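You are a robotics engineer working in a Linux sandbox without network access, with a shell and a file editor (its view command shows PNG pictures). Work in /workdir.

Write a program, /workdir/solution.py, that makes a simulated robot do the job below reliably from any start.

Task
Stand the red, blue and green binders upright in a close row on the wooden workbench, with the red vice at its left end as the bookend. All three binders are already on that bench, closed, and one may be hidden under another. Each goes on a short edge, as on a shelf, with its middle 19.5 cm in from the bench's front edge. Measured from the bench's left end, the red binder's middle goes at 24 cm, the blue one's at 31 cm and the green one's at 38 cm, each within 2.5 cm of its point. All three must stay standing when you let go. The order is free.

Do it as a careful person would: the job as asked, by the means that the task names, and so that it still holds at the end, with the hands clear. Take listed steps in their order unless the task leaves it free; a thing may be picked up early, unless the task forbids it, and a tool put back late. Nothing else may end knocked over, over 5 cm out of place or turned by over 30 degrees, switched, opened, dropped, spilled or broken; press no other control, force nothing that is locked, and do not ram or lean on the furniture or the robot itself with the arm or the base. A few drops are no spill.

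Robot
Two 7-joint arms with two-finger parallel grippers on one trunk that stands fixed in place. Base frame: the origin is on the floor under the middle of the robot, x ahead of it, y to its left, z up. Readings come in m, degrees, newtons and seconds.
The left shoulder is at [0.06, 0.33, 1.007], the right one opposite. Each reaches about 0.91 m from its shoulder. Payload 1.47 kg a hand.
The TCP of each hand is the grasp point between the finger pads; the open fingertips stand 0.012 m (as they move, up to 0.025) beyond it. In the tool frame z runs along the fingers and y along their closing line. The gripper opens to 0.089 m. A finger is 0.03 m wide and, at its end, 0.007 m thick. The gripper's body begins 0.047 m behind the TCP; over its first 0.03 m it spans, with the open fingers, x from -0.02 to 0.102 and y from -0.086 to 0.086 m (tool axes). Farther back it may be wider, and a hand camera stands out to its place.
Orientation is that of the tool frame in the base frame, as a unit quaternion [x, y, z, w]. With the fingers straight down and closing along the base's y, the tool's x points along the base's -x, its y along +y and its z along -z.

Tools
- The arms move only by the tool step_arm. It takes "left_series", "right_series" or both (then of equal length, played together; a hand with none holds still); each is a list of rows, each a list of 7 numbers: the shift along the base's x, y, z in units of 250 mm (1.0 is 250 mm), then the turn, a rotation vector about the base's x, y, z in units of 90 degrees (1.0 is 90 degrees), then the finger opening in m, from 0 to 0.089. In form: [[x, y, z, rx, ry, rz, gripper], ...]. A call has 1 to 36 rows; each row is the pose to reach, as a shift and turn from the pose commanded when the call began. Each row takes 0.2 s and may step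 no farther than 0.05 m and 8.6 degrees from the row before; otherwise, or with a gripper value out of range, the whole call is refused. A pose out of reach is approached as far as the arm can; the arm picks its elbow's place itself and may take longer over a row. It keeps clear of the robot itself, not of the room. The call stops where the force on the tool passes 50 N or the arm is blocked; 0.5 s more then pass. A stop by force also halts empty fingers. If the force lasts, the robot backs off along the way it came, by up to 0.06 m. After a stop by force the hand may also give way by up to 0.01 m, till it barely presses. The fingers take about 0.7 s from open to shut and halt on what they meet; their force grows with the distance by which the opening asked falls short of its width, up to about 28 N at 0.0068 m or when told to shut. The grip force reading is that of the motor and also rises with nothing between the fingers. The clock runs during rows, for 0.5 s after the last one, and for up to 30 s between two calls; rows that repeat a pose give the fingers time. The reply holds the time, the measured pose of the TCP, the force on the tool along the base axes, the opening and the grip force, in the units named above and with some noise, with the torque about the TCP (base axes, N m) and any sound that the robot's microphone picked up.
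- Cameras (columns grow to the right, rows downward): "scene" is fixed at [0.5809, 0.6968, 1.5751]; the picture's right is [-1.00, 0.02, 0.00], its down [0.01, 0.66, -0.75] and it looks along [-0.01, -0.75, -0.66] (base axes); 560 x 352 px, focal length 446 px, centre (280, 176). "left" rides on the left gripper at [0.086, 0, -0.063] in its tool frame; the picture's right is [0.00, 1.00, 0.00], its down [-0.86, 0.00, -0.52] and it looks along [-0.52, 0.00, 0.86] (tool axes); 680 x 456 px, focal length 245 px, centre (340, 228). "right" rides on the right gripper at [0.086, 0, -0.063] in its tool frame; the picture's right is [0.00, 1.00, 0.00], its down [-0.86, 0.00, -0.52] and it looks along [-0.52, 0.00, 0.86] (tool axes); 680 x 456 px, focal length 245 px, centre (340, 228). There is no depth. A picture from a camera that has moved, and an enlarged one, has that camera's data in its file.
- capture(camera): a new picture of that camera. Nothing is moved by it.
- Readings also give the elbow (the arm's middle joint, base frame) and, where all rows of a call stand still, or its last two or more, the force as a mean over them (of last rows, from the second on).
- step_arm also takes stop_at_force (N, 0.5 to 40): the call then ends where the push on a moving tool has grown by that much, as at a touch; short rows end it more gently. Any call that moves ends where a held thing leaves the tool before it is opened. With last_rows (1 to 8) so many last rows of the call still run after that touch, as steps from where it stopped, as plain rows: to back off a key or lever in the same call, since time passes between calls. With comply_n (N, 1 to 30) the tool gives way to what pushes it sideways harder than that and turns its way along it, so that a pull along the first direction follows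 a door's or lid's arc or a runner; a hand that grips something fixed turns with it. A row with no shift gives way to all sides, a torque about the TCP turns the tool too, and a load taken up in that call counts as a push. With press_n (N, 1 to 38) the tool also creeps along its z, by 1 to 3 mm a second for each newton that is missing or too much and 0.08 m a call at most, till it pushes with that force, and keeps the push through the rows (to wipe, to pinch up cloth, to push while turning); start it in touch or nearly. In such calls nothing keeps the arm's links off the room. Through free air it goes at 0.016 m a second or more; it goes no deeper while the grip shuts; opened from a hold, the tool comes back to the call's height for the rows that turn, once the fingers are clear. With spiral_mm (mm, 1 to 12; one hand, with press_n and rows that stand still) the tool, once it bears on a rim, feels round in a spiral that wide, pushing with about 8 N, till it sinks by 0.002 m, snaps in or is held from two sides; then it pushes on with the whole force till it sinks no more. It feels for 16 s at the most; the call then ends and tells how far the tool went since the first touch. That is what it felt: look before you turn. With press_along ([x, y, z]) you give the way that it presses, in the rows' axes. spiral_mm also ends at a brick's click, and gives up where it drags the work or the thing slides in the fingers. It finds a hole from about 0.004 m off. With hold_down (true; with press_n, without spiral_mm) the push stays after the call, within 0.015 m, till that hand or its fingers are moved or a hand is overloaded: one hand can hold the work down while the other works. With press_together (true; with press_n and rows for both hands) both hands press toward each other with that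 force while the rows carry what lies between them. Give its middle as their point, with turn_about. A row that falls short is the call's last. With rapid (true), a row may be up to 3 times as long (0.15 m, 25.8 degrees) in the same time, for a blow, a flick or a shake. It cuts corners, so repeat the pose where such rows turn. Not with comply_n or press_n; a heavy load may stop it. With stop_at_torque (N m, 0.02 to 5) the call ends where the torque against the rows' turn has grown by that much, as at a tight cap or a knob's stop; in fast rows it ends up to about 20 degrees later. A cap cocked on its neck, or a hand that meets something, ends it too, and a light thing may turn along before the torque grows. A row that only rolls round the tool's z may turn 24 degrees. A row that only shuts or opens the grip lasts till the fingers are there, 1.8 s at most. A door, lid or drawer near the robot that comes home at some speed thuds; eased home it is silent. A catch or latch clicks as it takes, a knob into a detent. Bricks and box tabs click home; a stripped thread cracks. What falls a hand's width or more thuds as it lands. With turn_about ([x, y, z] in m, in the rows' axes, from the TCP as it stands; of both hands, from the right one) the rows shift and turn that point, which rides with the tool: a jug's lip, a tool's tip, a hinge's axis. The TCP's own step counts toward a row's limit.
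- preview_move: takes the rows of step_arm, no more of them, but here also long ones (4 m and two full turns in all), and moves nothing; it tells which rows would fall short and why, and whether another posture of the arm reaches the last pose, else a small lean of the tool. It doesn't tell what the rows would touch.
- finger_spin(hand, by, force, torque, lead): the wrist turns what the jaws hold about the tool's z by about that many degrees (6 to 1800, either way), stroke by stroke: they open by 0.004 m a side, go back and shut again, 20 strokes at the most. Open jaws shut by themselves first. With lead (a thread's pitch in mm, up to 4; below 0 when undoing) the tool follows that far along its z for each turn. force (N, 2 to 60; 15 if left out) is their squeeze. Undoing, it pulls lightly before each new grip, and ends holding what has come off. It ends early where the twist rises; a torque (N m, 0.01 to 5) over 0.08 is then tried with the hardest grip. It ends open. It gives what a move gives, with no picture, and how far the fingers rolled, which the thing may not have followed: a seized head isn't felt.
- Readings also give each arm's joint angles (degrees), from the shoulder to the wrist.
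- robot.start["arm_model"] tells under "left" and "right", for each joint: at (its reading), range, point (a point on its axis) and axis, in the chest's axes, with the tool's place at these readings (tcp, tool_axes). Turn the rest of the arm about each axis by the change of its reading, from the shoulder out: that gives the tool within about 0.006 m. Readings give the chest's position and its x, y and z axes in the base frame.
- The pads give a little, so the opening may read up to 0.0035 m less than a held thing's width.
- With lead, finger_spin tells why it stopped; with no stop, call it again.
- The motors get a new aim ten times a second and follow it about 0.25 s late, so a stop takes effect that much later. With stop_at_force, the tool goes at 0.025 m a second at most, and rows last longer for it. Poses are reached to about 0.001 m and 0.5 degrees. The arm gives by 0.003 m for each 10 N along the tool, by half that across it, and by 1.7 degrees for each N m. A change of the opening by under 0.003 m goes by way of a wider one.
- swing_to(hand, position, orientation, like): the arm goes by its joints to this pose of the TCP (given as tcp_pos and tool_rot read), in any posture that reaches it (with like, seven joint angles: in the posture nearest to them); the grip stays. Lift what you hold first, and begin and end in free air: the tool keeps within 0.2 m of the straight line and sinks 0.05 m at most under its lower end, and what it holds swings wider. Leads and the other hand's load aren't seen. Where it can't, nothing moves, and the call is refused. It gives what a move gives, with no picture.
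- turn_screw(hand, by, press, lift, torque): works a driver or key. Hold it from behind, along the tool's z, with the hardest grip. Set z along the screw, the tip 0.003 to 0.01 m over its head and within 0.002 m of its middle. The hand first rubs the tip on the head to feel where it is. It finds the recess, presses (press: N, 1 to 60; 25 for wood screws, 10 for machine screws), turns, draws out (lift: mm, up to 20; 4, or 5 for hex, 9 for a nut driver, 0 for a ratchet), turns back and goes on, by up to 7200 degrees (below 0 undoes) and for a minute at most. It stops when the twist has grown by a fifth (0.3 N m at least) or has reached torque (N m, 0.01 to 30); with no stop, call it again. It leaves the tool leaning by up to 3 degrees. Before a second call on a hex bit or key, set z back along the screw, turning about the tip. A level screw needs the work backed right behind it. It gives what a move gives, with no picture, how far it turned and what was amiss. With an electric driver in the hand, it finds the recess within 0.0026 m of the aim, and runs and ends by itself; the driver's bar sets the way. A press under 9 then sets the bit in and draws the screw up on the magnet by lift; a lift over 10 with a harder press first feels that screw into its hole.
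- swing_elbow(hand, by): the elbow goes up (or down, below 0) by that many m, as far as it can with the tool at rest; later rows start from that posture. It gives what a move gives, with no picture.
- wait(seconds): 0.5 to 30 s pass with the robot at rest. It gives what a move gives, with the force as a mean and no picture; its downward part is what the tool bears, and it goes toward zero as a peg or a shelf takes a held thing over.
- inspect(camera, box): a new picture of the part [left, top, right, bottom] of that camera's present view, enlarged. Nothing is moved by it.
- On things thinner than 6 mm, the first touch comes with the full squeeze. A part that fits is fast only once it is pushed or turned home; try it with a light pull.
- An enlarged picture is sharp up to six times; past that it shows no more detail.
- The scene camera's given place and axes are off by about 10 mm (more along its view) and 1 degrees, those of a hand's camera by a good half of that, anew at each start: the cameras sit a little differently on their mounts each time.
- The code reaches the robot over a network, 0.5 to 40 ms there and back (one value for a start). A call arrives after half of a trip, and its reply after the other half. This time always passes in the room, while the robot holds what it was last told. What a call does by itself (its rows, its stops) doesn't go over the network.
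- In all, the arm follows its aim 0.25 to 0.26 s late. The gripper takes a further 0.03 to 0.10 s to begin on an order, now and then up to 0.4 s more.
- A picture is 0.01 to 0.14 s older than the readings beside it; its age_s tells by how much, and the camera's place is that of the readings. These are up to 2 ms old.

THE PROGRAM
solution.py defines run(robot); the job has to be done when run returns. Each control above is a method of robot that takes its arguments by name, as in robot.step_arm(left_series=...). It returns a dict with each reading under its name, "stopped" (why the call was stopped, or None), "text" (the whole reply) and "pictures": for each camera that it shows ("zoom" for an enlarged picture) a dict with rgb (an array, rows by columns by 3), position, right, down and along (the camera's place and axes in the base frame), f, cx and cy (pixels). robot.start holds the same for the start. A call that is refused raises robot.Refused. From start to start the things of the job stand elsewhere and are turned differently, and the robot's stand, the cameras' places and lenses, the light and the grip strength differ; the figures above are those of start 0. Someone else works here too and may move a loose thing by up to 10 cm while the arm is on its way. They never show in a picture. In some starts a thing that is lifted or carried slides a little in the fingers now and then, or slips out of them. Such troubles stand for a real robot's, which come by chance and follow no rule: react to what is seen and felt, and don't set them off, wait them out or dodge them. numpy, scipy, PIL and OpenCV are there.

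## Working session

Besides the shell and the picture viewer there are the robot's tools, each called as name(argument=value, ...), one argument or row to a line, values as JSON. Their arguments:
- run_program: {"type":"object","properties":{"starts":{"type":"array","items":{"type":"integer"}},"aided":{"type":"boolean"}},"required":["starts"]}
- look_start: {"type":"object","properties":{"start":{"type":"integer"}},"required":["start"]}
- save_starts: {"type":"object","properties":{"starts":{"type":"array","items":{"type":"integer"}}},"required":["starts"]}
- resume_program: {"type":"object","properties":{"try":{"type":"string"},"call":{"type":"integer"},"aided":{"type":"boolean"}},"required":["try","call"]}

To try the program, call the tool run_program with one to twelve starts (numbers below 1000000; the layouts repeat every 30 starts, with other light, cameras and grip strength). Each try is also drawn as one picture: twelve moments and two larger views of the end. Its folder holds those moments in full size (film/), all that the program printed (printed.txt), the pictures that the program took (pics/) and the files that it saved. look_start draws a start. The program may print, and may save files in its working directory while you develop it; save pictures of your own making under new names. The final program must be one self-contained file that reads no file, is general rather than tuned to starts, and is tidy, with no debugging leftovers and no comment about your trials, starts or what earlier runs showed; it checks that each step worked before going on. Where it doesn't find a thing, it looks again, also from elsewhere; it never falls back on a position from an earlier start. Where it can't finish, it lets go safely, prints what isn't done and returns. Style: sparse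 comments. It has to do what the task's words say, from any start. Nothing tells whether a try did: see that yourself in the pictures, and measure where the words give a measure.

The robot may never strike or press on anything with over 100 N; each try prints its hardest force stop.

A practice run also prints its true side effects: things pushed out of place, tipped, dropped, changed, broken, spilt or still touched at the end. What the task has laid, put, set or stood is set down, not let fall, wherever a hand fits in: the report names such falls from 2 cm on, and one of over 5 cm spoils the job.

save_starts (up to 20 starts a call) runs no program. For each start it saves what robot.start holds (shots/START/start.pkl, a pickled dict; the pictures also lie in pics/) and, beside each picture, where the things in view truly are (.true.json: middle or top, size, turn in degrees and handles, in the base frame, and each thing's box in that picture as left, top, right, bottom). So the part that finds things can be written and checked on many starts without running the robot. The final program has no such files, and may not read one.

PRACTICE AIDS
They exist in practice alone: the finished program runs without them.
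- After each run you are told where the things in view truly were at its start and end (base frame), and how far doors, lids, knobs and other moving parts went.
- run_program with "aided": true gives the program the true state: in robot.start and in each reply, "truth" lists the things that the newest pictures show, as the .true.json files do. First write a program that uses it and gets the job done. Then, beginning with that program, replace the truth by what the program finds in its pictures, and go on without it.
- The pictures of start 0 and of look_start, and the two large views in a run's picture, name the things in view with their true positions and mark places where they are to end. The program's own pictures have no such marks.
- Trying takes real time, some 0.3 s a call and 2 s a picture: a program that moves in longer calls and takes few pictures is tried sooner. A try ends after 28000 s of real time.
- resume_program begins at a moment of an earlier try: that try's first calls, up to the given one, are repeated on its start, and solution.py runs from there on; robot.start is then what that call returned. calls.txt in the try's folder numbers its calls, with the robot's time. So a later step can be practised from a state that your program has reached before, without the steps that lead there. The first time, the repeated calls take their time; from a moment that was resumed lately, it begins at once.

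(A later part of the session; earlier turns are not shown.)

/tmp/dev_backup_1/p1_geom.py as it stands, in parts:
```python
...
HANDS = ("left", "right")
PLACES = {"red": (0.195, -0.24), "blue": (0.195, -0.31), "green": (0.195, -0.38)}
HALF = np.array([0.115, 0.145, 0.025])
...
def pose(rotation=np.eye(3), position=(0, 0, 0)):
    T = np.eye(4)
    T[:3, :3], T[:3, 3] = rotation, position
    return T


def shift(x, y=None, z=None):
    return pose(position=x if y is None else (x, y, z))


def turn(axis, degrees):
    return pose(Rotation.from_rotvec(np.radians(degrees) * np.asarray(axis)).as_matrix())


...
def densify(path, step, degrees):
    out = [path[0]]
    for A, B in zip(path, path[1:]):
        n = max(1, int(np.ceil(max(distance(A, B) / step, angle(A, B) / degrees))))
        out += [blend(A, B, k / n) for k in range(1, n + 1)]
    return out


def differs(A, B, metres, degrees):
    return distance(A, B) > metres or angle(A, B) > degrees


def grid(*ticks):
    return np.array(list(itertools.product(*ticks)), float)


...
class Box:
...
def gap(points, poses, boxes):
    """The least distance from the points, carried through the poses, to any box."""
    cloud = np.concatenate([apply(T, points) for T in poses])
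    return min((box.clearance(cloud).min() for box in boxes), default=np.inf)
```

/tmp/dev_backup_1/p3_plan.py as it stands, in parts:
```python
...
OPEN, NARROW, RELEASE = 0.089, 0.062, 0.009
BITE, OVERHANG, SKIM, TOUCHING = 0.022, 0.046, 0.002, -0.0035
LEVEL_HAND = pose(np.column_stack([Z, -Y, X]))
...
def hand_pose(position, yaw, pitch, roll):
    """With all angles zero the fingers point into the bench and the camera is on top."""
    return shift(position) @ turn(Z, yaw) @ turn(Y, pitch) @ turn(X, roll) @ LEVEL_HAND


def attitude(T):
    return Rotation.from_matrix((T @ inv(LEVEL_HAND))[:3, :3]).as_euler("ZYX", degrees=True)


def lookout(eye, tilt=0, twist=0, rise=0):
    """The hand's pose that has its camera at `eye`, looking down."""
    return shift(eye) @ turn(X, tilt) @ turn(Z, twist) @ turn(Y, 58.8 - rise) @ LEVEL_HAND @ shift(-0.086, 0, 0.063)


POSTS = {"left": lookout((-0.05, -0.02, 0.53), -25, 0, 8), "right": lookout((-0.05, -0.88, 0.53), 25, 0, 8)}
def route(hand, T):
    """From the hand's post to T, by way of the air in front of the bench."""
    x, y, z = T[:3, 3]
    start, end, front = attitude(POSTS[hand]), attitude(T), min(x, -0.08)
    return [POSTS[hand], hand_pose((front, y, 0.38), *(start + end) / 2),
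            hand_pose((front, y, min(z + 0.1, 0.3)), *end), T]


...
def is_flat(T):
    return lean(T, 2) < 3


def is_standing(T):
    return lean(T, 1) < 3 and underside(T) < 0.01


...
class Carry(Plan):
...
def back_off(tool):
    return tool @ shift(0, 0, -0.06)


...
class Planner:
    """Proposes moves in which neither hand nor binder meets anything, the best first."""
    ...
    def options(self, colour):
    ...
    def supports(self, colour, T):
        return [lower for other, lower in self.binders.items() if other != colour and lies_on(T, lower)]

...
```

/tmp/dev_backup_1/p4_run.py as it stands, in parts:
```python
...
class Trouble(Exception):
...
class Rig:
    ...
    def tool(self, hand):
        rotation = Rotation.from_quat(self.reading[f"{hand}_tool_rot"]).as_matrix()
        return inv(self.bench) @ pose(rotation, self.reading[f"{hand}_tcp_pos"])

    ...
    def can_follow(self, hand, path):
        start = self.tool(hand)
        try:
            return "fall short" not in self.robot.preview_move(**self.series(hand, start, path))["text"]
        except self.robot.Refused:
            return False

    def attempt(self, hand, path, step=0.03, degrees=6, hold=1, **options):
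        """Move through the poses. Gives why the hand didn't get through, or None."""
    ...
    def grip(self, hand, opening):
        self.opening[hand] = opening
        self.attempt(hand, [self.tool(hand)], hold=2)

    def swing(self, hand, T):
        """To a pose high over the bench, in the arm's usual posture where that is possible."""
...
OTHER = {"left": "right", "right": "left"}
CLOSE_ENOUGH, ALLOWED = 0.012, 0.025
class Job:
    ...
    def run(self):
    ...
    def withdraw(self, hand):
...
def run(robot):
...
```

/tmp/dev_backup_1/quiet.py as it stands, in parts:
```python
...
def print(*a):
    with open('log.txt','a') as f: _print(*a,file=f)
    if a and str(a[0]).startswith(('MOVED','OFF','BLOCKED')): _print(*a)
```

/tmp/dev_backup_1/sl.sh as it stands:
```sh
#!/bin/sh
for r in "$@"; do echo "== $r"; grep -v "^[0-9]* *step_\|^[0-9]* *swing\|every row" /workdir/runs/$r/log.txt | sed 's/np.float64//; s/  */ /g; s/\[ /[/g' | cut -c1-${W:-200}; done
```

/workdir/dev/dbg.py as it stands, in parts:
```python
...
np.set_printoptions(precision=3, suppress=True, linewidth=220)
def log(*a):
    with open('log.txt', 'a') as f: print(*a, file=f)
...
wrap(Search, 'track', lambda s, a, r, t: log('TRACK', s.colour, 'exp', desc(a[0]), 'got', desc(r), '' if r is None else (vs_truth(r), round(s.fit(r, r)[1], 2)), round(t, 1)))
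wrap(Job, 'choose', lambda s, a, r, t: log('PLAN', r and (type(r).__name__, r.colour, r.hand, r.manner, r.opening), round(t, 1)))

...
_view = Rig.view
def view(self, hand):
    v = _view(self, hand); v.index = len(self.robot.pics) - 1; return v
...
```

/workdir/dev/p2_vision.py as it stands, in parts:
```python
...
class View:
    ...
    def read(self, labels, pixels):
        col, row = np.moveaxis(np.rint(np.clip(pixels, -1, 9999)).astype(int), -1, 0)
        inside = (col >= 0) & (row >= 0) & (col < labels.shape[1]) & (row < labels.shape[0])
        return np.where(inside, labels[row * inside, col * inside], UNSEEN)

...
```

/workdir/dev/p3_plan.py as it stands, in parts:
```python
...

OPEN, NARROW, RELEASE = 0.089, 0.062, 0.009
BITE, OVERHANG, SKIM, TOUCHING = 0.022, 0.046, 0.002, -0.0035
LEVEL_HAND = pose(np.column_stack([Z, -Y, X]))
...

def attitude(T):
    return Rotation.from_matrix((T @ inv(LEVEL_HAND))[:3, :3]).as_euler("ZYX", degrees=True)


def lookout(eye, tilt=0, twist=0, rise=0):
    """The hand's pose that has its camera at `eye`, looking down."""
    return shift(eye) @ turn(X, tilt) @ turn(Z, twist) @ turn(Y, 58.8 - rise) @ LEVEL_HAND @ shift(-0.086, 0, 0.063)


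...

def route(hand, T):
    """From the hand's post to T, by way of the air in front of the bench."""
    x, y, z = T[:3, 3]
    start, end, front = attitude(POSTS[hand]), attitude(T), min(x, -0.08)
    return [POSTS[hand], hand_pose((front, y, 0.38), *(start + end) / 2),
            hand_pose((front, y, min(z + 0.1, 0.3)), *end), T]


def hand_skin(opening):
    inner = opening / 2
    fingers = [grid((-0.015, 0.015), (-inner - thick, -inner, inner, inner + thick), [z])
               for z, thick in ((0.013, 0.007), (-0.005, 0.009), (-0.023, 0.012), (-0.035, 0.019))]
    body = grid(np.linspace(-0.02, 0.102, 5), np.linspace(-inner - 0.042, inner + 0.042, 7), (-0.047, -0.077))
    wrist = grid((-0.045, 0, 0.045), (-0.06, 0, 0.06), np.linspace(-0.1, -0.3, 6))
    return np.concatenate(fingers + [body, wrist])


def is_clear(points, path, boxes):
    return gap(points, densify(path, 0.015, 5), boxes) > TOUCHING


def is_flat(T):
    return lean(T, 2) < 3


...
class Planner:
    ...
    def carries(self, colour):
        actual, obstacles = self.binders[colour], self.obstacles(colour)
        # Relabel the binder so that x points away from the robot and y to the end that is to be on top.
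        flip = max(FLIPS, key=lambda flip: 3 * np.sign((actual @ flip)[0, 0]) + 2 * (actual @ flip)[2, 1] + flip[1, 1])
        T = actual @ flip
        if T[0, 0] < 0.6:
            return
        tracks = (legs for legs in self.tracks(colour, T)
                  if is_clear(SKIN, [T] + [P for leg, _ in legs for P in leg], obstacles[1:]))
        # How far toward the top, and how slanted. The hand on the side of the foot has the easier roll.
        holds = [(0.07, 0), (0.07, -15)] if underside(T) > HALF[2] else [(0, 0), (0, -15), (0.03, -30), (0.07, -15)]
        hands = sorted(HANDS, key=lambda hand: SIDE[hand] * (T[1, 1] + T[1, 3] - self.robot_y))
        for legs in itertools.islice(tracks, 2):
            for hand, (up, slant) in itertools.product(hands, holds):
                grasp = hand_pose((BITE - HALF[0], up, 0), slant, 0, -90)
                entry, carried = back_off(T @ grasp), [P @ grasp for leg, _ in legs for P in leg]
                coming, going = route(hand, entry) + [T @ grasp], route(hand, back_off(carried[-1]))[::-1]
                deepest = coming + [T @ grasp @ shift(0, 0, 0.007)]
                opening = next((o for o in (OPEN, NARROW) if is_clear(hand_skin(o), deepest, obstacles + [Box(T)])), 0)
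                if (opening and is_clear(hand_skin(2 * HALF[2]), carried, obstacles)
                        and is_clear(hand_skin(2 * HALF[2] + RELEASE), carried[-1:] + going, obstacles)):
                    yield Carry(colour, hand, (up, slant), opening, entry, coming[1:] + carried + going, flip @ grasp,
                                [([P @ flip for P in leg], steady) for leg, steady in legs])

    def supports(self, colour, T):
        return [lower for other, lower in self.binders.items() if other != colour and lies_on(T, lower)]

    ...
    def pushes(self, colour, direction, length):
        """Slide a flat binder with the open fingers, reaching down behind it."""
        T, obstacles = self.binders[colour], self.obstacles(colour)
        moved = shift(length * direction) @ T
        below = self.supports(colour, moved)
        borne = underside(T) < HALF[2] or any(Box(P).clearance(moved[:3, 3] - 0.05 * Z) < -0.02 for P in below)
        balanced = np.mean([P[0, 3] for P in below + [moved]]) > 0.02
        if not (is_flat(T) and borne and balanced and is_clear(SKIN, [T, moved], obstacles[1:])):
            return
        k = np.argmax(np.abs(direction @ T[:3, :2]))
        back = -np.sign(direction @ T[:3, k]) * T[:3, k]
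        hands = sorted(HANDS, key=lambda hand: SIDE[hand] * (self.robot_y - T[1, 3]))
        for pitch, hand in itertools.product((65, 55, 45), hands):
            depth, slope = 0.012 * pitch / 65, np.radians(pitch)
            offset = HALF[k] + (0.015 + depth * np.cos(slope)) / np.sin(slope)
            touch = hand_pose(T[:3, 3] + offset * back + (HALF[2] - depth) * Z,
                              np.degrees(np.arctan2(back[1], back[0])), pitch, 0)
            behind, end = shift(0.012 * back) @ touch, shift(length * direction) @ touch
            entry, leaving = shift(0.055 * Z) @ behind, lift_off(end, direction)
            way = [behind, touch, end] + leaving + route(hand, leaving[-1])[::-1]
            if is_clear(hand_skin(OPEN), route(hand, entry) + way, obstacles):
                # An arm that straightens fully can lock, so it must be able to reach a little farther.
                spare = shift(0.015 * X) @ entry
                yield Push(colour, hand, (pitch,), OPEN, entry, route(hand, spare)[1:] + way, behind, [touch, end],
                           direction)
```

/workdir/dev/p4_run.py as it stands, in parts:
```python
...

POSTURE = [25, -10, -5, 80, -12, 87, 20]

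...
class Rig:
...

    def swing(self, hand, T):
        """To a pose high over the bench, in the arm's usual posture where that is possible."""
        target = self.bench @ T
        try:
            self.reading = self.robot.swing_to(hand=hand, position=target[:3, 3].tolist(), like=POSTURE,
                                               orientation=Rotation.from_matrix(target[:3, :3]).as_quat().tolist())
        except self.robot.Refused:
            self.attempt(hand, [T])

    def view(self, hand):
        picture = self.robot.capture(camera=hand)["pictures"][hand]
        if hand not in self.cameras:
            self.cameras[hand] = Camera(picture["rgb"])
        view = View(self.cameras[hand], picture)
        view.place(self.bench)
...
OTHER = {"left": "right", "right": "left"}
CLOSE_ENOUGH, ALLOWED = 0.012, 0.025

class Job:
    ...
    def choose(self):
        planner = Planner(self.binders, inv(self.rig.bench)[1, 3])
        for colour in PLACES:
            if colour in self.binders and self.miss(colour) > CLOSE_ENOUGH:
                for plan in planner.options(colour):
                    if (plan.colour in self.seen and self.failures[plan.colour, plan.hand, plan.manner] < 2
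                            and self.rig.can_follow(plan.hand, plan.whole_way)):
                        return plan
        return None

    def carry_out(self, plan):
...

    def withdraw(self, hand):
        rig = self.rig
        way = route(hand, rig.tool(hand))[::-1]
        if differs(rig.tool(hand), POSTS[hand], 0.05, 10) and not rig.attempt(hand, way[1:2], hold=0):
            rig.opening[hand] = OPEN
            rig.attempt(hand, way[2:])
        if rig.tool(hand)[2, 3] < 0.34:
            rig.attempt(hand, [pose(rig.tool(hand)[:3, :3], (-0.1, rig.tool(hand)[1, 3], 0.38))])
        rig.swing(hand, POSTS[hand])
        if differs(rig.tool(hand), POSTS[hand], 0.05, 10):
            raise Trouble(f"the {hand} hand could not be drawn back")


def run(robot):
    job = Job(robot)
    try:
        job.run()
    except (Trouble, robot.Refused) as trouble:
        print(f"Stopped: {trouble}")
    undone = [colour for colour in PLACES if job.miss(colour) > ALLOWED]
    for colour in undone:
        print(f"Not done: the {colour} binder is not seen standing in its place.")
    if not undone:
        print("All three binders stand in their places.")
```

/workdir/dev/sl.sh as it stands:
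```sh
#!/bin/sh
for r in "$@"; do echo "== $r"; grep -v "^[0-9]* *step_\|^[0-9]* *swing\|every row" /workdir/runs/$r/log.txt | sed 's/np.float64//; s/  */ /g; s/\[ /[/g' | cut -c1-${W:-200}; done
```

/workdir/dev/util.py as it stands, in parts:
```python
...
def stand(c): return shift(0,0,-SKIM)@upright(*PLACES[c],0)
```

```bash
cd /workdir; python3 - <<'E'
p='dev/p3_plan.py'; s=open(p).read()
def rep(a,b):
    global s
    assert s.count(a)==1,(a,s.count(a)); s=s.replace(a,b)
def between(a,b,new):
    global s
    i=s.index(a); j=s.index(b,i); s=s[:i]+new+s[j:]
rep("OPEN, NARROW, RELEASE = 0.089, 0.062, 0.009\nBITE, OVERHANG, SKIM, TOUCHING = 0.022, 0.046, 0.002, -0.0035",
    "OPEN, NARROW, RELEASE = 0.089, 0.06, 0.008\nOVERHANG, SKIM = 0.048, 0.002\nTOUCHING, FREE = -0.0035, 0.003")
between("def attitude(T):","def lookout(","")
between("def route(hand, T):","def is_flat(",'''def route(hand, T):
    """From high up on the hand's own side to T, by way of the air in front of the bench."""
    x, y, z = T[:3, 3]
    front, own_side = min(x, -0.08), (max if hand == "left" else min)(y, -0.45)
    return [pose(T[:3, :3], (front, own_side, 0.42)), pose(T[:3, :3], (front, y, min(z + 0.1, 0.3))), T]


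def hand_skin(opening):
    inner, tip = opening / 2, 0.025 - 0.013 * (opening / OPEN) ** 3
    fingers = [grid((-0.015, 0.015), (-inner - thick, -inner, inner, inner + thick), [tip - back])
               for back, thick in ((0, 0.007), (0.012, 0.015), (0.026, 0.015), (0.04, 0.015), (0.05, 0.022))]
    body = grid(np.linspace(-0.02, 0.102, 5), np.linspace(-inner - 0.042, inner + 0.042, 7), (-0.047, -0.077))
    wrist = grid((-0.045, 0, 0.045), (-0.06, 0, 0.06), np.linspace(-0.1, -0.3, 6))
    return np.concatenate(fingers + [body, wrist])


def is_clear(points, path, boxes, margin=TOUCHING):
    return gap(points, densify(path, 0.015, 5), boxes) > margin


''')
between("        for legs in itertools.islice(tracks, 2):","    def supports(",'''        for legs, hand, (up, slant) in itertools.product(itertools.islice(tracks, 2), hands, holds):
            for grasp, opening in itertools.islice(self.grasps(hand, T, up, slant, obstacles), 1):
                entry, carried = back_off(T @ grasp), [P @ grasp for leg, _ in legs for P in leg]
                coming, going = route(hand, entry) + [T @ grasp], route(hand, back_off(carried[-1]))[::-1]
                if (is_clear(hand_skin(2 * HALF[2]), carried, obstacles)
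                        and is_clear(hand_skin(2 * HALF[2] + RELEASE), carried[-1:] + going, obstacles)):
                    yield Carry(colour, hand, (up, slant), opening, entry, coming + carried + going, flip @ grasp,
                                [([P @ flip for P in leg], steady) for leg, steady in legs])

    def grasps(self, hand, T, up, slant, obstacles):
        """Holds on the front edge, the deepest first. The fingertips alone will do to shift a standing binder."""
        bites = [0.021, 0.018, 0.015] + [-0.012] * is_standing(T)
        for bite, opening in itertools.product(bites, (OPEN, NARROW)):
            grasp = hand_pose((bite - HALF[0], up, 0), slant, 0, -90)
            coming = route(hand, back_off(T @ grasp)) + [T @ grasp]
            if (is_clear(hand_skin(2 * HALF[2]), [T @ grasp], obstacles, FREE)
                    and is_clear(hand_skin(opening), coming, obstacles + [Box(T)], FREE)):
                yield grasp, opening

''')
rep("bites = [0.021, 0.018, 0.015] + [-0.012] * is_standing(T)","bites = (0.021, 0.018, 0.015, -0.012) if is_standing(T) else (0.021, 0.018, 0.015)")
rep("route(hand, spare)[1:] + way","route(hand, spare) + way")
open(p,'w').write(s)

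p='dev/p4_run.py'; s=open(p).read()
rep("POSTURE = [25, -10, -5, 80, -12, 87, 20]","# Joint angles with the elbow up, for a hand that points down and for one that points ahead.\nREACHING_DOWN, REACHING_AHEAD = [25, -10, -5, 80, -12, 87, 20], [25, -10, 15, 120, -110, 50, 70]")
between("    def swing(self, hand, T):","    def view(",'''    def swing(self, hand, T):
        """To a pose high over the bench, with the elbow up where that is possible."""
        target, posture = self.bench @ T, REACHING_DOWN if T[2, 2] < -0.5 else REACHING_AHEAD
        try:
            self.reading = self.robot.swing_to(hand=hand, position=target[:3, 3].tolist(), like=posture,
                                               orientation=Rotation.from_matrix(target[:3, :3]).as_quat().tolist())
        except self.robot.Refused:
            self.attempt(hand, [T])

    def bring(self, hand, T):
        if differs(self.tool(hand), T, 0.01, 3):
            self.swing(hand, T)

''')
rep("CLOSE_ENOUGH, ALLOWED = 0.012, 0.025","CLOSE_ENOUGH, ALLOWED = 0.016, 0.025")
rep("""                            and self.rig.can_follow(plan.hand, plan.whole_way)):
                        return plan
        return None
""","""                            and self.get_ready(plan)):
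                        return plan
        for hand in HANDS:
            self.rig.bring(hand, POSTS[hand])
        return None

    def get_ready(self, plan):
        \"\"\"Bring the hand to where the plan begins. Gives whether the arm reaches all the rest from there.\"\"\"
        self.rig.bring(OTHER[plan.hand], POSTS[OTHER[plan.hand]])
        self.rig.bring(plan.hand, plan.whole_way[0])
        return self.rig.can_follow(plan.hand, plan.whole_way)
""")
between("    def withdraw(self, hand):","def run(robot):",'''    def withdraw(self, hand):
        rig = self.rig
        high, low, _ = route(hand, rig.tool(hand))
        if rig.tool(hand)[2, 3] < 0.36 and rig.attempt(hand, [low, high]):
            rig.attempt(hand, [pose(rig.tool(hand)[:3, :3], (-0.1, rig.tool(hand)[1, 3], 0.38))])
        rig.swing(hand, POSTS[hand])
        if differs(rig.tool(hand), POSTS[hand], 0.05, 10):
            raise Trouble(f"the {hand} hand could not be drawn back")
        rig.grip(hand, OPEN)


''')
open(p,'w').write(s)
p='dev/dbg.py'; s=open(p).read()
rep("def log(*a):",'''def attitude(T):
    return Rotation.from_matrix((T @ inv(LEVEL_HAND))[:3, :3]).as_euler("ZYX", degrees=True)
def log(*a):''')
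rep("r.manner, r.opening)","r.manner, r.opening, getattr(r,'grasp',np.eye(4))[0,3].round(3))")
open(p,'w').write(s)
E
cat > dev/tp.py <<'E'
exec(''.join(open('/workdir/dev/'+f).read() for f in('p1_geom.py','p2_vision.py','p3_plan.py','util.py')))
def show(name,B,c):
    t=time.time(); L=list(Planner(B,-0.45).options(c))
    print(name,c,round(time.time()-t,1),[(type(p).__name__[0],p.colour[0],p.hand[0],p.manner,p.opening,float(getattr(p,'grasp',np.eye(4))[0,3].round(3)) ) for p in L][:6],len(L))
F=lambda x,y,z=0.025,yaw=0: shift(x,y,z)@turn(Z,yaw)
R,G=F(0.07,-0.32),F(0.07,-0.615)
if __name__=='__main__':
    show('start',dict(red=R,green=G,blue=F(0.06,-0.605,0.075)),'red')
    show('pulled',dict(red=R,green=G,blue=F(0.022,-0.605,0.075)),'red')
    show('pulled',dict(red=stand('red'),green=G,blue=F(0.022,-0.605,0.075)),'blue')
    show('last',dict(red=stand('red'),green=G,blue=stand('blue')),'green')
    show('last',dict(red=stand('red'),green=F(0.073,-0.615),blue=stand('blue')),'green')
    for c in PLACES:
        B={k:stand(k) for k in PLACES}; B[c]=shift(-0.02,0,0)@B[c]; show('regrasp',B,c)
        B={k:stand(k) for k in PLACES}; B[c]=shift(0.03,0,0)@B[c]; show('regrasp',B,c)
E
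python3 dev/tp.py; dev/build.sh dbg.py
```

```text
start red 1.0 [('C', 'r', 'r', (0, 0), 0.089, -0.097), ('C', 'r', 'r', (0, -15), 0.089, -0.1), ('C', 'r', 'l', (0, 0), 0.089, -0.097), ('C', 'r', 'l', (0, -15), 0.089, -0.1), ('C', 'r', 'r', (0, 0), 0.089, -0.097), ('C', 'r', 'r', (0, -15), 0.089, -0.1)] 20
pulled red 1.1 [('C', 'r', 'r', (0, 0), 0.089, -0.097), ('C', 'r', 'r', (0, -15), 0.089, -0.1), ('C', 'r', 'l', (0, 0), 0.089, -0.097), ('C', 'r', 'l', (0, -15), 0.089, -0.1), ('C', 'r', 'r', (0, 0), 0.089, -0.097), ('C', 'r', 'r', (0, -15), 0.089, -0.1)] 20
pulled blue 0.7 [('C', 'b', 'r', (0.07, 0), 0.089, -0.094), ('C', 'b', 'r', (0.07, -15), 0.089, -0.097), ('C', 'b', 'l', (0.07, 0), 0.089, -0.094), ('C', 'b', 'l', (0.07, -15), 0.089, -0.097), ('C', 'b', 'r', (0.07, 0), 0.089, -0.094), ('C', 'b', 'r', (0.07, -15), 0.089, -0.097)] 8
last green 1.4 [('C', 'g', 'r', (0, 0), 0.089, -0.097), ('C', 'g', 'r', (0, -15), 0.089, -0.1), ('C', 'g', 'r', (0.07, -15), 0.089, -0.1), ('C', 'g', 'l', (0, 0), 0.089, -0.097), ('C', 'g', 'l', (0, -15), 0.089, -0.1), ('C', 'g', 'l', (0.07, -15), 0.089, -0.1)] 24
last green 1.0 [('C', 'g', 'r', (0, 0), 0.089, -0.1), ('C', 'g', 'l', (0, 0), 0.089, -0.1), ('C', 'g', 'r', (0, 0), 0.089, -0.1), ('C', 'g', 'l', (0, 0), 0.089, -0.1), ('P', 'g', 'r', (65,), 0.089, 0.0), ('P', 'g', 'l', (65,), 0.089, 0.0)] 16
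regrasp red 1.6 [('C', 'r', 'r', (0, -15), 0.089, -0.127), ('C', 'r', 'r', (0.07, -15), 0.089, -0.127), ('C', 'r', 'l', (0, -15), 0.089, -0.127), ('C', 'r', 'l', (0.07, -15), 0.089, -0.127), ('C', 'r', 'r', (0, -15), 0.089, -0.127), ('C', 'r', 'r', (0.07, -15), 0.089, -0.127)] 8
regrasp red 0.4 [] 0
regrasp blue 0.8 [('C', 'b', 'r', (0, 0), 0.089, -0.127), ('C', 'b', 'r', (0, -15), 0.089, -0.127), ('C', 'b', 'r', (0.07, -15), 0.089, -0.127), ('C', 'b', 'l', (0, 0), 0.089, -0.127), ('C', 'b', 'l', (0, -15), 0.089, -0.127), ('C', 'b', 'l', (0.07, -15), 0.089, -0.127)] 6
regrasp blue 0.2 [] 0
regrasp green 1.5 [('C', 'g', 'r', (0, 0), 0.089, -0.127), ('C', 'g', 'r', (0, -15), 0.089, -0.127), ('C', 'g', 'r', (0.07, -15), 0.089, -0.127), ('C', 'g', 'l', (0, 0), 0.089, -0.127), ('C', 'g', 'l', (0, -15), 0.089, -0.127), ('C', 'g', 'l', (0.07, -15), 0.089, -0.127)] 12
regrasp green 0.4 [] 0
1105 solution.py
```

run_program(
  starts=[142,157,169,184,201,216,233,248],
)

```text
start 142: the program ran to its end; ended at 256 s after 131 calls; force stops 0; side effects: none; picture: runs/017_start142/film.png
truly, at the start (base frame, m): report binder middle [0.55, 0.08, 0.925], turned 26.0 degrees; fitting bench top top [0.805, -0.35, 0.9], turned -90.0 degrees; report binder middle [0.54, -0.205, 0.975], turned 50.0 degrees; report binder middle [0.55, -0.215, 0.925], turned 20.0 degrees; vice jaw middle [0.474, 0.31, 0.97], slid to -0.0 (shut 0.0, open 0.08); vice screw bar middle [0.4, 0.31, 0.946], turned to -0.0 degrees (shut 0.0, open 200.0)
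truly, at the end (base frame, m): report binder middle [0.672, 0.158, 1.045], turned 90.0 degrees; fitting bench top top [0.805, -0.35, 0.9], turned -90.0 degrees; report binder middle [0.672, 0.088, 1.045], turned 90.0 degrees; report binder middle [0.672, 0.018, 1.045], turned 90.0 degrees; vice jaw middle [0.474, 0.31, 0.97], slid to -0.0 (shut 0.0, open 0.08); vice screw bar middle [0.4, 0.31, 0.946], turned to -0.0 degrees (shut 0.0, open 200.0)
truly, parts that move: vice jaw slides from 0 (shut) to 80 (open) mm: -0 at the start, -0 to -0 on the way, -0 at the end; vice screw bar turns from 0 (shut) to 200 (open) degrees: -0 at the start, -0 to -0 on the way, -0 at the end
All three binders stand in their places.

start 157: the program ran to its end; ended at 195 s after 99 calls; force stops 0; side effects: none; picture: runs/017_start157/film.png
truly, at the start (base frame, m): report binder middle [0.6, 0.18, 0.925], turned 26.0 degrees; fitting bench top top [0.855, -0.25, 0.9], turned -90.0 degrees; report binder middle [0.59, -0.105, 0.975], turned 50.0 degrees; report binder middle [0.6, -0.115, 0.925], turned 20.0 degrees; vice screw bar middle [0.45, 0.41, 0.946], turned to -0.0 degrees (shut 0.0, open 200.0); vice jaw middle [0.525, 0.41, 0.97], slid to -0.0 (shut 0.0, open 0.08)
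truly, at the end (base frame, m): report binder middle [0.725, 0.26, 1.045], turned 90.0 degrees; fitting bench top top [0.855, -0.25, 0.9], turned -90.0 degrees; report binder middle [0.725, 0.188, 1.045], turned 89.0 degrees; report binder middle [0.726, 0.119, 1.045], turned 89.0 degrees; vice jaw middle [0.525, 0.41, 0.97], slid to -0.0 (shut 0.0, open 0.08); vice screw bar middle [0.45, 0.41, 0.946], turned to -0.0 degrees (shut 0.0, open 200.0)
truly, parts that move: vice screw bar turns from 0 (shut) to 200 (open) degrees: -0 at the start, -0 to -0 on the way, -0 at the end; vice jaw slides from 0 (shut) to 80 (open) mm: -0 at the start, -0 to -0 on the way, -0 at the end
All three binders stand in their places.

start 169: the program ran to its end; ended at 223 s after 116 calls; force stops 0; side effects: none; picture: runs/017_start169/film.png
truly, at the start (base frame, m): report binder middle [0.65, 0.13, 0.925], turned 26.0 degrees; report binder middle [0.64, -0.155, 0.975], turned 50.0 degrees; report binder middle [0.65, -0.165, 0.925], turned 20.0 degrees; vice screw bar middle [0.5, 0.36, 0.946], turned to -0.0 degrees (shut 0.0, open 200.0); vice jaw middle [0.575, 0.36, 0.97], slid to -0.0 (shut 0.0, open 0.08)
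truly, at the end (base frame, m): report binder middle [0.775, 0.209, 1.045], turned 89.0 degrees; fitting bench top top [0.905, -0.3, 0.9], turned -90.0 degrees; report binder middle [0.774, 0.139, 1.045], turned 89.0 degrees; report binder middle [0.773, 0.073, 1.045], turned 90.0 degrees; vice jaw middle [0.575, 0.36, 0.97], slid to -0.0 (shut 0.0, open 0.08); vice screw bar middle [0.5, 0.36, 0.946], turned to -0.0 degrees (shut 0.0, open 200.0)
truly, parts that move: vice screw bar turns from 0 (shut) to 200 (open) degrees: -0 at the start, -0 to -0 on the way, -0 at the end; vice jaw slides from 0 (shut) to 80 (open) mm: -0 at the start, -0 to -0 on the way, -0 at the end
All three binders stand in their places.

start 184: the program ran to its end; ended at 196 s after 98 calls; force stops 0; side effects: none; picture: runs/017_start184/film.png
truly, at the start (base frame, m): report binder middle [0.6, 0.08, 0.925], turned 26.0 degrees; fitting bench top top [0.855, -0.35, 0.9], turned -90.0 degrees; report binder middle [0.59, -0.205, 0.975], turned 50.0 degrees; report binder middle [0.6, -0.215, 0.925], turned 20.0 degrees; vice screw bar middle [0.45, 0.31, 0.946], turned to -0.0 degrees (shut 0.0, open 200.0); vice jaw middle [0.524, 0.31, 0.97], slid to -0.0 (shut 0.0, open 0.08)
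truly, at the end (base frame, m): report binder middle [0.723, 0.158, 1.045], turned 89.0 degrees; fitting bench top top [0.855, -0.35, 0.9], turned -90.0 degrees; report binder middle [0.721, 0.092, 1.045], turned 90.0 degrees; report binder middle [0.726, 0.022, 1.045], turned 91.0 degrees; vice jaw middle [0.524, 0.31, 0.97], slid to -0.0 (shut 0.0, open 0.08); vice screw bar middle [0.45, 0.31, 0.946], turned to -0.0 degrees (shut 0.0, open 200.0)
truly, parts that move: vice screw bar turns from 0 (shut) to 200 (open) degrees: -0 at the start, -0 to -0 on the way, -0 at the end; vice jaw slides from 0 (shut) to 80 (open) mm: -0 at the start, -0 to -0 on the way, -0 at the end
All three binders stand in their places.

start 201: the program ran to its end; ended at 195 s after 99 calls; force stops 0; side effects: none; picture: runs/017_start201/film.png
truly, at the start (base frame, m): report binder middle [0.65, 0.13, 0.925], turned 26.0 degrees; fitting bench top top [0.905, -0.3, 0.9], turned -90.0 degrees; report binder middle [0.64, -0.155, 0.975], turned 50.0 degrees; report binder middle [0.65, -0.165, 0.925], turned 20.0 degrees; vice screw bar middle [0.5, 0.36, 0.946], turned to -0.0 degrees (shut 0.0, open 200.0); vice jaw middle [0.575, 0.36, 0.97], slid to -0.0 (shut 0.0, open 0.08)
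truly, at the end (base frame, m): report binder middle [0.775, 0.213, 1.045], turned 91.0 degrees; fitting bench top top [0.905, -0.3, 0.9], turned -90.0 degrees; report binder middle [0.775, 0.14, 1.045], turned 90.0 degrees; report binder middle [0.774, 0.069, 1.045], turned 90.0 degrees; vice jaw middle [0.575, 0.36, 0.97], slid to -0.0 (shut 0.0, open 0.08); vice screw bar middle [0.5, 0.36, 0.946], turned to -0.0 degrees (shut 0.0, open 200.0)
truly, parts that move: vice screw bar turns from 0 (shut) to 200 (open) degrees: -0 at the start, -0 to -0 on the way, -0 at the end; vice jaw slides from 0 (shut) to 80 (open) mm: -0 at the start, -0 to -0 on the way, -0 at the end
All three binders stand in their places.

start 216: the program ran to its end; ended at 194 s after 100 calls; force stops 0; side effects: none; picture: runs/017_start216/film.png
truly, at the start (base frame, m): report binder middle [0.6, 0.13, 0.925], turned 26.0 degrees; report binder middle [0.59, -0.155, 0.975], turned 50.0 degrees; report binder middle [0.6, -0.165, 0.925], turned 20.0 degrees; vice screw bar middle [0.45, 0.36, 0.946], turned to -0.0 degrees (shut 0.0, open 200.0); vice jaw middle [0.524, 0.36, 0.97], slid to -0.0 (shut 0.0, open 0.08)
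truly, at the end (base frame, m): report binder middle [0.728, 0.212, 1.045], turned 90.0 degrees; fitting bench top top [0.855, -0.3, 0.9], turned -90.0 degrees; report binder middle [0.727, 0.143, 1.045], turned 91.0 degrees; report binder middle [0.724, 0.072, 1.045], turned 90.0 degrees; vice jaw middle [0.524, 0.36, 0.97], slid to -0.0 (shut 0.0, open 0.08); vice screw bar middle [0.45, 0.36, 0.946], turned to -0.0 degrees (shut 0.0, open 200.0)
truly, parts that move: vice screw bar turns from 0 (shut) to 200 (open) degrees: -0 at the start, -0 to -0 on the way, -0 at the end; vice jaw slides from 0 (shut) to 80 (open) mm: -0 at the start, -0 to -0 on the way, -0 at the end
All three binders stand in their places.

start 233: the program ran to its end; ended at 65 s after 36 calls; force stops 0; side effects: none; picture: runs/017_start233/film.png
truly, at the start (base frame, m): report binder middle [0.55, 0.18, 0.925], turned 26.0 degrees; report binder middle [0.54, -0.105, 0.975], turned 50.0 degrees; report binder middle [0.55, -0.115, 0.925], turned 20.0 degrees; vice screw bar middle [0.4, 0.41, 0.946], turned to -0.0 degrees (shut 0.0, open 200.0); vice jaw middle [0.475, 0.41, 0.97], slid to -0.0 (shut 0.0, open 0.08)
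truly, at the end (base frame, m): report binder middle [0.55, 0.18, 0.925], turned 26.0 degrees; fitting bench top top [0.805, -0.25, 0.9], turned -90.0 degrees; report binder middle [0.54, -0.105, 0.975], turned 50.0 degrees; report binder middle [0.55, -0.115, 0.925], turned 20.0 degrees; vice jaw middle [0.475, 0.41, 0.97], slid to -0.0 (shut 0.0, open 0.08); vice screw bar middle [0.4, 0.41, 0.946], turned to -0.0 degrees (shut 0.0, open 200.0)
truly, parts that move: vice screw bar turns from 0 (shut) to 200 (open) degrees: -0 at the start, -0 to -0 on the way, -0 at the end; vice jaw slides from 0 (shut) to 80 (open) mm: -0 at the start, -0 to -0 on the way, -0 at the end
Stopped: the bench's edges were not found
Not done: the red binder is not seen standing in its place.
Not done: the blue binder is not seen standing in its place.
Not done: the green binder is not seen standing in its place.

start 248: the program ran to its end; ended at 197 s after 100 calls; force stops 0; side effects: none; picture: runs/017_start248/film.png
truly, at the start (base frame, m): report binder middle [0.65, 0.13, 0.925], turned 26.0 degrees; fitting bench top top [0.905, -0.3, 0.9], turned -90.0 degrees; report binder middle [0.64, -0.155, 0.975], turned 50.0 degrees; report binder middle [0.65, -0.165, 0.925], turned 20.0 degrees; vice screw bar middle [0.5, 0.36, 0.946], turned to -0.0 degrees (shut 0.0, open 200.0); vice jaw middle [0.574, 0.36, 0.97], slid to -0.0 (shut 0.0, open 0.08)
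truly, at the end (base frame, m): report binder middle [0.774, 0.212, 1.045], turned 90.0 degrees; fitting bench top top [0.905, -0.3, 0.9], turned -90.0 degrees; report binder middle [0.77, 0.142, 1.045], turned 90.0 degrees; report binder middle [0.772, 0.068, 1.045], turned 89.0 degrees; vice jaw middle [0.574, 0.36, 0.97], slid to -0.0 (shut 0.0, open 0.08); vice screw bar middle [0.5, 0.36, 0.946], turned to -0.0 degrees (shut 0.0, open 200.0)
truly, parts that move: vice screw bar turns from 0 (shut) to 200 (open) degrees: -0 at the start, -0 to -0 on the way, -0 at the end; vice jaw slides from 0 (shut) to 80 (open) mm: -0 at the start, -0 to -0 on the way, -0 at the end
All three binders stand in their places.
```

```bash
cd /workdir; cut -c1-200 runs/017_start233/log.txt | sed 's/  */ /g' | head -20; W=170 dev/sl.sh 017_start142 | grep -v "^TRACK"; W=170 dev/sl.sh 017_start169 | grep -v "^TRACK"; python3 - <<'E'
import glob,numpy as np
from PIL import Image
fs=[f for f in sorted(glob.glob('runs/017_start233/pics/*.png')) if '/000_' not in f][:8]
ims=[np.asarray(Image.open(f).convert('RGB').resize((453,304))) for f in fs]
Image.fromarray(np.vstack([np.hstack(ims[:4]),np.hstack(ims[4:])])).save('/tmp/a.png')
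E
```

```text
1 swing l 3.7 [ 509 300 1352] [ 0 59 -1] F [0.5, 0.7, 0.6] w 0.0892 q [ 19 -14 -10 77 -7 85 8] 
3 swing r 7.5 [ 509 -300 1352] [ 0 59 0] F [-0.4, 0.4, -0.5] w 0.0889 q [ 20 -14 -11 77 -7 85 8] 
5 step_ l 16.0 [ -23 -225 402] [40 59 1] F [0.7, 0.0, 0.3] w 0.0892 q [ 14 -18 8 88 -25 94 56] 
7 step_ l 19.6 [ -10 -201 368] [-54 48 -17] F [-0.5, -0.9, 0.9] w 0.0892 q [ 49 -37 -39 106 6 72 -28] 
9 step_ l 22.0 [-78 -62 437] [-28 45 -37] F [-0.2, -0.2, 0.5] w 0.0892 q [ 26 -43 -32 101 2 78 4] 
11 step_ r 24.2 [ -21 -777 402] [40 59 0] F [-0.3, 1.0, 0.2] w 0.0889 q [ 29 -26 -21 94 7 83 -32] 
13 step_ r 27.8 [ -12 -698 381] [-13 66 30] F [-0.1, 0.5, -0.1] w 0.0889 q [ 9 -16 13 88 -10 88 64] 
15 step_ r 30.0 [ -75 -836 436] [27 45 36] F [-1.3, 0.1, 1.3] w 0.0889 q [ 23 -44 -18 108 3 72 14] 
17 swing l 36.9 [ 459 395 1356] [-23 56 -28] F [-0.4, 0.7, -0.4] w 0.0892 q [ 19 -22 -26 82 8 88 -2] 
19 swing r 38.2 [ 459 -395 1355] [23 56 28] F [0.1, 0.4, 0.1] w 0.0889 q [ 19 -22 -26 82 7 88 -2] 
21 swing l 42.4 [ 559 220 1351] [ 0 59 0] F [-0.5, 0.6, -0.3] w 0.0892 q [24 0 -7 63 -8 87 15] 
23 swing r 43.9 [ 559 -219 1351] [ 0 59 0] F [1.0, 0.3, 0.4] w 0.0889 q [24 0 -8 63 -8 87 15] 
25 step_ l 50.5 [ -21 -227 401] [40 59 0] F [0.1, 1.0, 0.2] w 0.0892 q [ 42 10 11 55 -36 112 78] 
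27 step_ l 54.1 [ -12 -201 369] [-54 48 -17] F [-0.6, -0.3, -0.1] w 0.0892 q [ 47 -26 -19 108 11 58 -13] 
29 step_ l 56.5 [-77 -64 436] [-28 45 -37] F [0.1, -0.1, -0.8] w 0.0892 q [ 26 -43 -8 110 2 68 26] 
31 step_ r 59.3 [ -21 -777 403] [40 59 0] F [0.3, 0.7, -1.0] w 0.0889 q [ 13 -11 -41 77 22 98 -63] 
33 step_ r 62.9 [ -12 -699 380] [-14 65 29] F [0.3, 0.4, -0.1] w 0.0889 q [ -6 -22 -1 95 -3 83 35] 
35 step_ r 65.1 [ -77 -838 436] [27 45 36] F [-1.3, -0.1, 0.4] w 0.0889 q [ 9 -26 -42 88 21 88 -20] 
== 017_start142
BENCH [479 398 900] [0 0 0] [0.479 0.398 0.9 ] 11.1
REFRESH 2 4.2 red [72 -319 25] [0 0 0] | blue [61 -606 75] [0 0 0] | green? [61 -606 25] [0 0 0] 
PLAN ('Push', 'blue', 'right', (65,), 0.089, (0.0)) 0.6
REFRESH 1 0.3 red [72 -319 25] [0 0 0] | blue [61 -605 75] [0 0 0] | green? [61 -606 25] [0 0 0] 
REFRESH 2 0.8 red [72 -319 25] [0 0 0] | blue [19 -604 75] [-1 0 0] | green [71 -614 25] [0 0 0] 
PLAN ('Carry', 'red', 'right', (0, 0), 0.089, (-0.1)) 0.1
REFRESH 1 0.3 red [72 -319 25] [0 0 0] | blue [19 -602 75] [-1 0 0] | green [71 -613 25] [0 0 0] 
REFRESH 2 0.5 red [193 -241 145] [-1 0 90] | blue [18 -604 75] [0 0 0] | green [71 -615 25] [0 0 0] 
PLAN ('Carry', 'blue', 'right', (0.07, 0), 0.089, (-0.094)) 0.1
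REFRESH 1 0.2 red [194 -241 145] [0 0 90] | blue [19 -603 75] [0 0 0] | green [71 -614 25] [0 0 0] 
REFRESH 2 0.6 red [194 -241 145] [0 0 90] | blue [192 -310 145] [-1 0 90] | green [71 -615 25] [0 0 0] 
78 preview right_series right hand would fall short: row 3 (row 3: the arm would meet the robot's body; short by 0.078 m and 0.0 degrees; another posture of the arm reach
81 preview left_series left hand would fall short: row 8, 9, 10, 11, 12, 13, 14, 15, 16 (row 8: joint 7 at its end (1 is at the shoulder); short by 0.012 m and 7.0 degree
84 preview right_series right hand would fall short: row 3 (row 3: the arm would meet the robot's body; short by 0.075 m and 0.0 degrees; another posture of the arm reach
87 preview left_series left hand would fall short: row 8, 9, 10, 11, 12, 13, 14, 15, 16 (row 8: joint 7 at its end (1 is at the shoulder); short by 0.014 m and 8.0 degree
PLAN ('Push', 'green', 'right', (65,), 0.089, (0.0)) 0.4
REFRESH 1 0.2 red [194 -241 145] [0 0 90] | blue [193 -312 145] [0 0 90] | green [71 -614 25] [0 0 0] 
REFRESH 2 0.3 red [193 -241 145] [0 0 90] | blue [192 -310 145] [0 0 90] | green [64 -615 25] [0 0 0] 
102 preview right_series right hand would fall short: row 3, 4 (row 3: the arm would meet the robot's body; short by 0.09 m and 0.0 degrees; another posture of the arm re
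104 preview right_series right hand would fall short: row 2, 3, 4, 5, 6, 7, 8 (row 2: the arm would meet the robot's body; short by 0.193 m and 0.0 degrees; another postu
107 preview right_series right hand would fall short: row 1, 2, 3, 4, 5, 6, 7, 8, 9, 12, 15 (row 1: the arm would meet the robot's body; short by 0.034 m and 0.0 degrees;
110 preview left_series left hand would fall short: row 8, 9, 10, 11, 12, 13, 14, 15, 16 (row 8: joint 7 at its end (1 is at the shoulder); short by 0.012 m and 7.0 degre
PLAN ('Carry', 'green', 'left', (0, -15), 0.089, (-0.1)) 0.4
REFRESH 1 0.2 red? [193 -241 145] [0 0 90] | blue [192 -309 145] [0 0 90] | green [64 -614 25] [0 0 0] 
REFRESH 2 2.4 red [193 -241 145] [0 0 90] | blue [193 -312 145] [0 0 90] | green [192 -382 145] [0 0 90] 
PLAN None 0.0
== 017_start169
BENCH [581 449 900] [0 0 0] [0.581 0.449 0.9 ] 24.4
REFRESH 2 4.2 red [71 -319 25] [0 0 0] | blue [61 -606 75] [0 0 0] | green? [61 -606 25] [0 0 0] 
PLAN ('Push', 'blue', 'right', (65,), 0.089, (0.0)) 0.7
REFRESH 1 0.2 red [71 -320 25] [0 0 0] | blue [60 -605 75] [0 0 0] | green? [61 -606 25] [0 0 0] 
REFRESH 2 0.7 red [71 -319 25] [0 0 0] | blue [14 -602 75] [-1 0 0] | green [70 -613 25] [0 0 0] 
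PLAN ('Carry', 'red', 'right', (0, 0), 0.089, (-0.097)) 0.1
REFRESH 1 0.2 red [71 -319 25] [0 0 0] | blue [14 -603 75] [-1 0 0] | green [70 -615 25] [0 0 0] 
REFRESH 2 0.3 red [193 -240 145] [0 0 90] | blue [15 -602 75] [-1 0 0] | green [70 -614 25] [0 0 0] 
70 preview right_series right hand would fall short: row 16 (row 16: the arm would meet the robot's body; short by 0.088 m and 0.0 degrees; another posture of the arm rea
PLAN ('Carry', 'blue', 'right', (0.07, -15), 0.089, (-0.094)) 0.2
REFRESH 1 0.2 red [194 -241 145] [0 0 90] | blue [15 -602 75] [-1 0 0] | green [70 -615 25] [0 0 0] 
REFRESH 2 0.3 red [195 -240 145] [-1 0 90] | blue [194 -311 145] [-1 0 90] | green [71 -614 25] [0 0 0] 
PLAN ('Carry', 'green', 'right', (0, 0), 0.089, (-0.097)) 0.1
REFRESH 1 0.2 red [196 -241 145] [-1 0 90] | blue [195 -314 145] [-1 0 90] | green [71 -615 25] [0 0 0] 
REFRESH 2 0.3 red [195 -239 145] [-1 0 90] | blue [194 -310 145] [-2 0 90] | green [192 -376 145] [0 0 90] 
PLAN None 0.0
```

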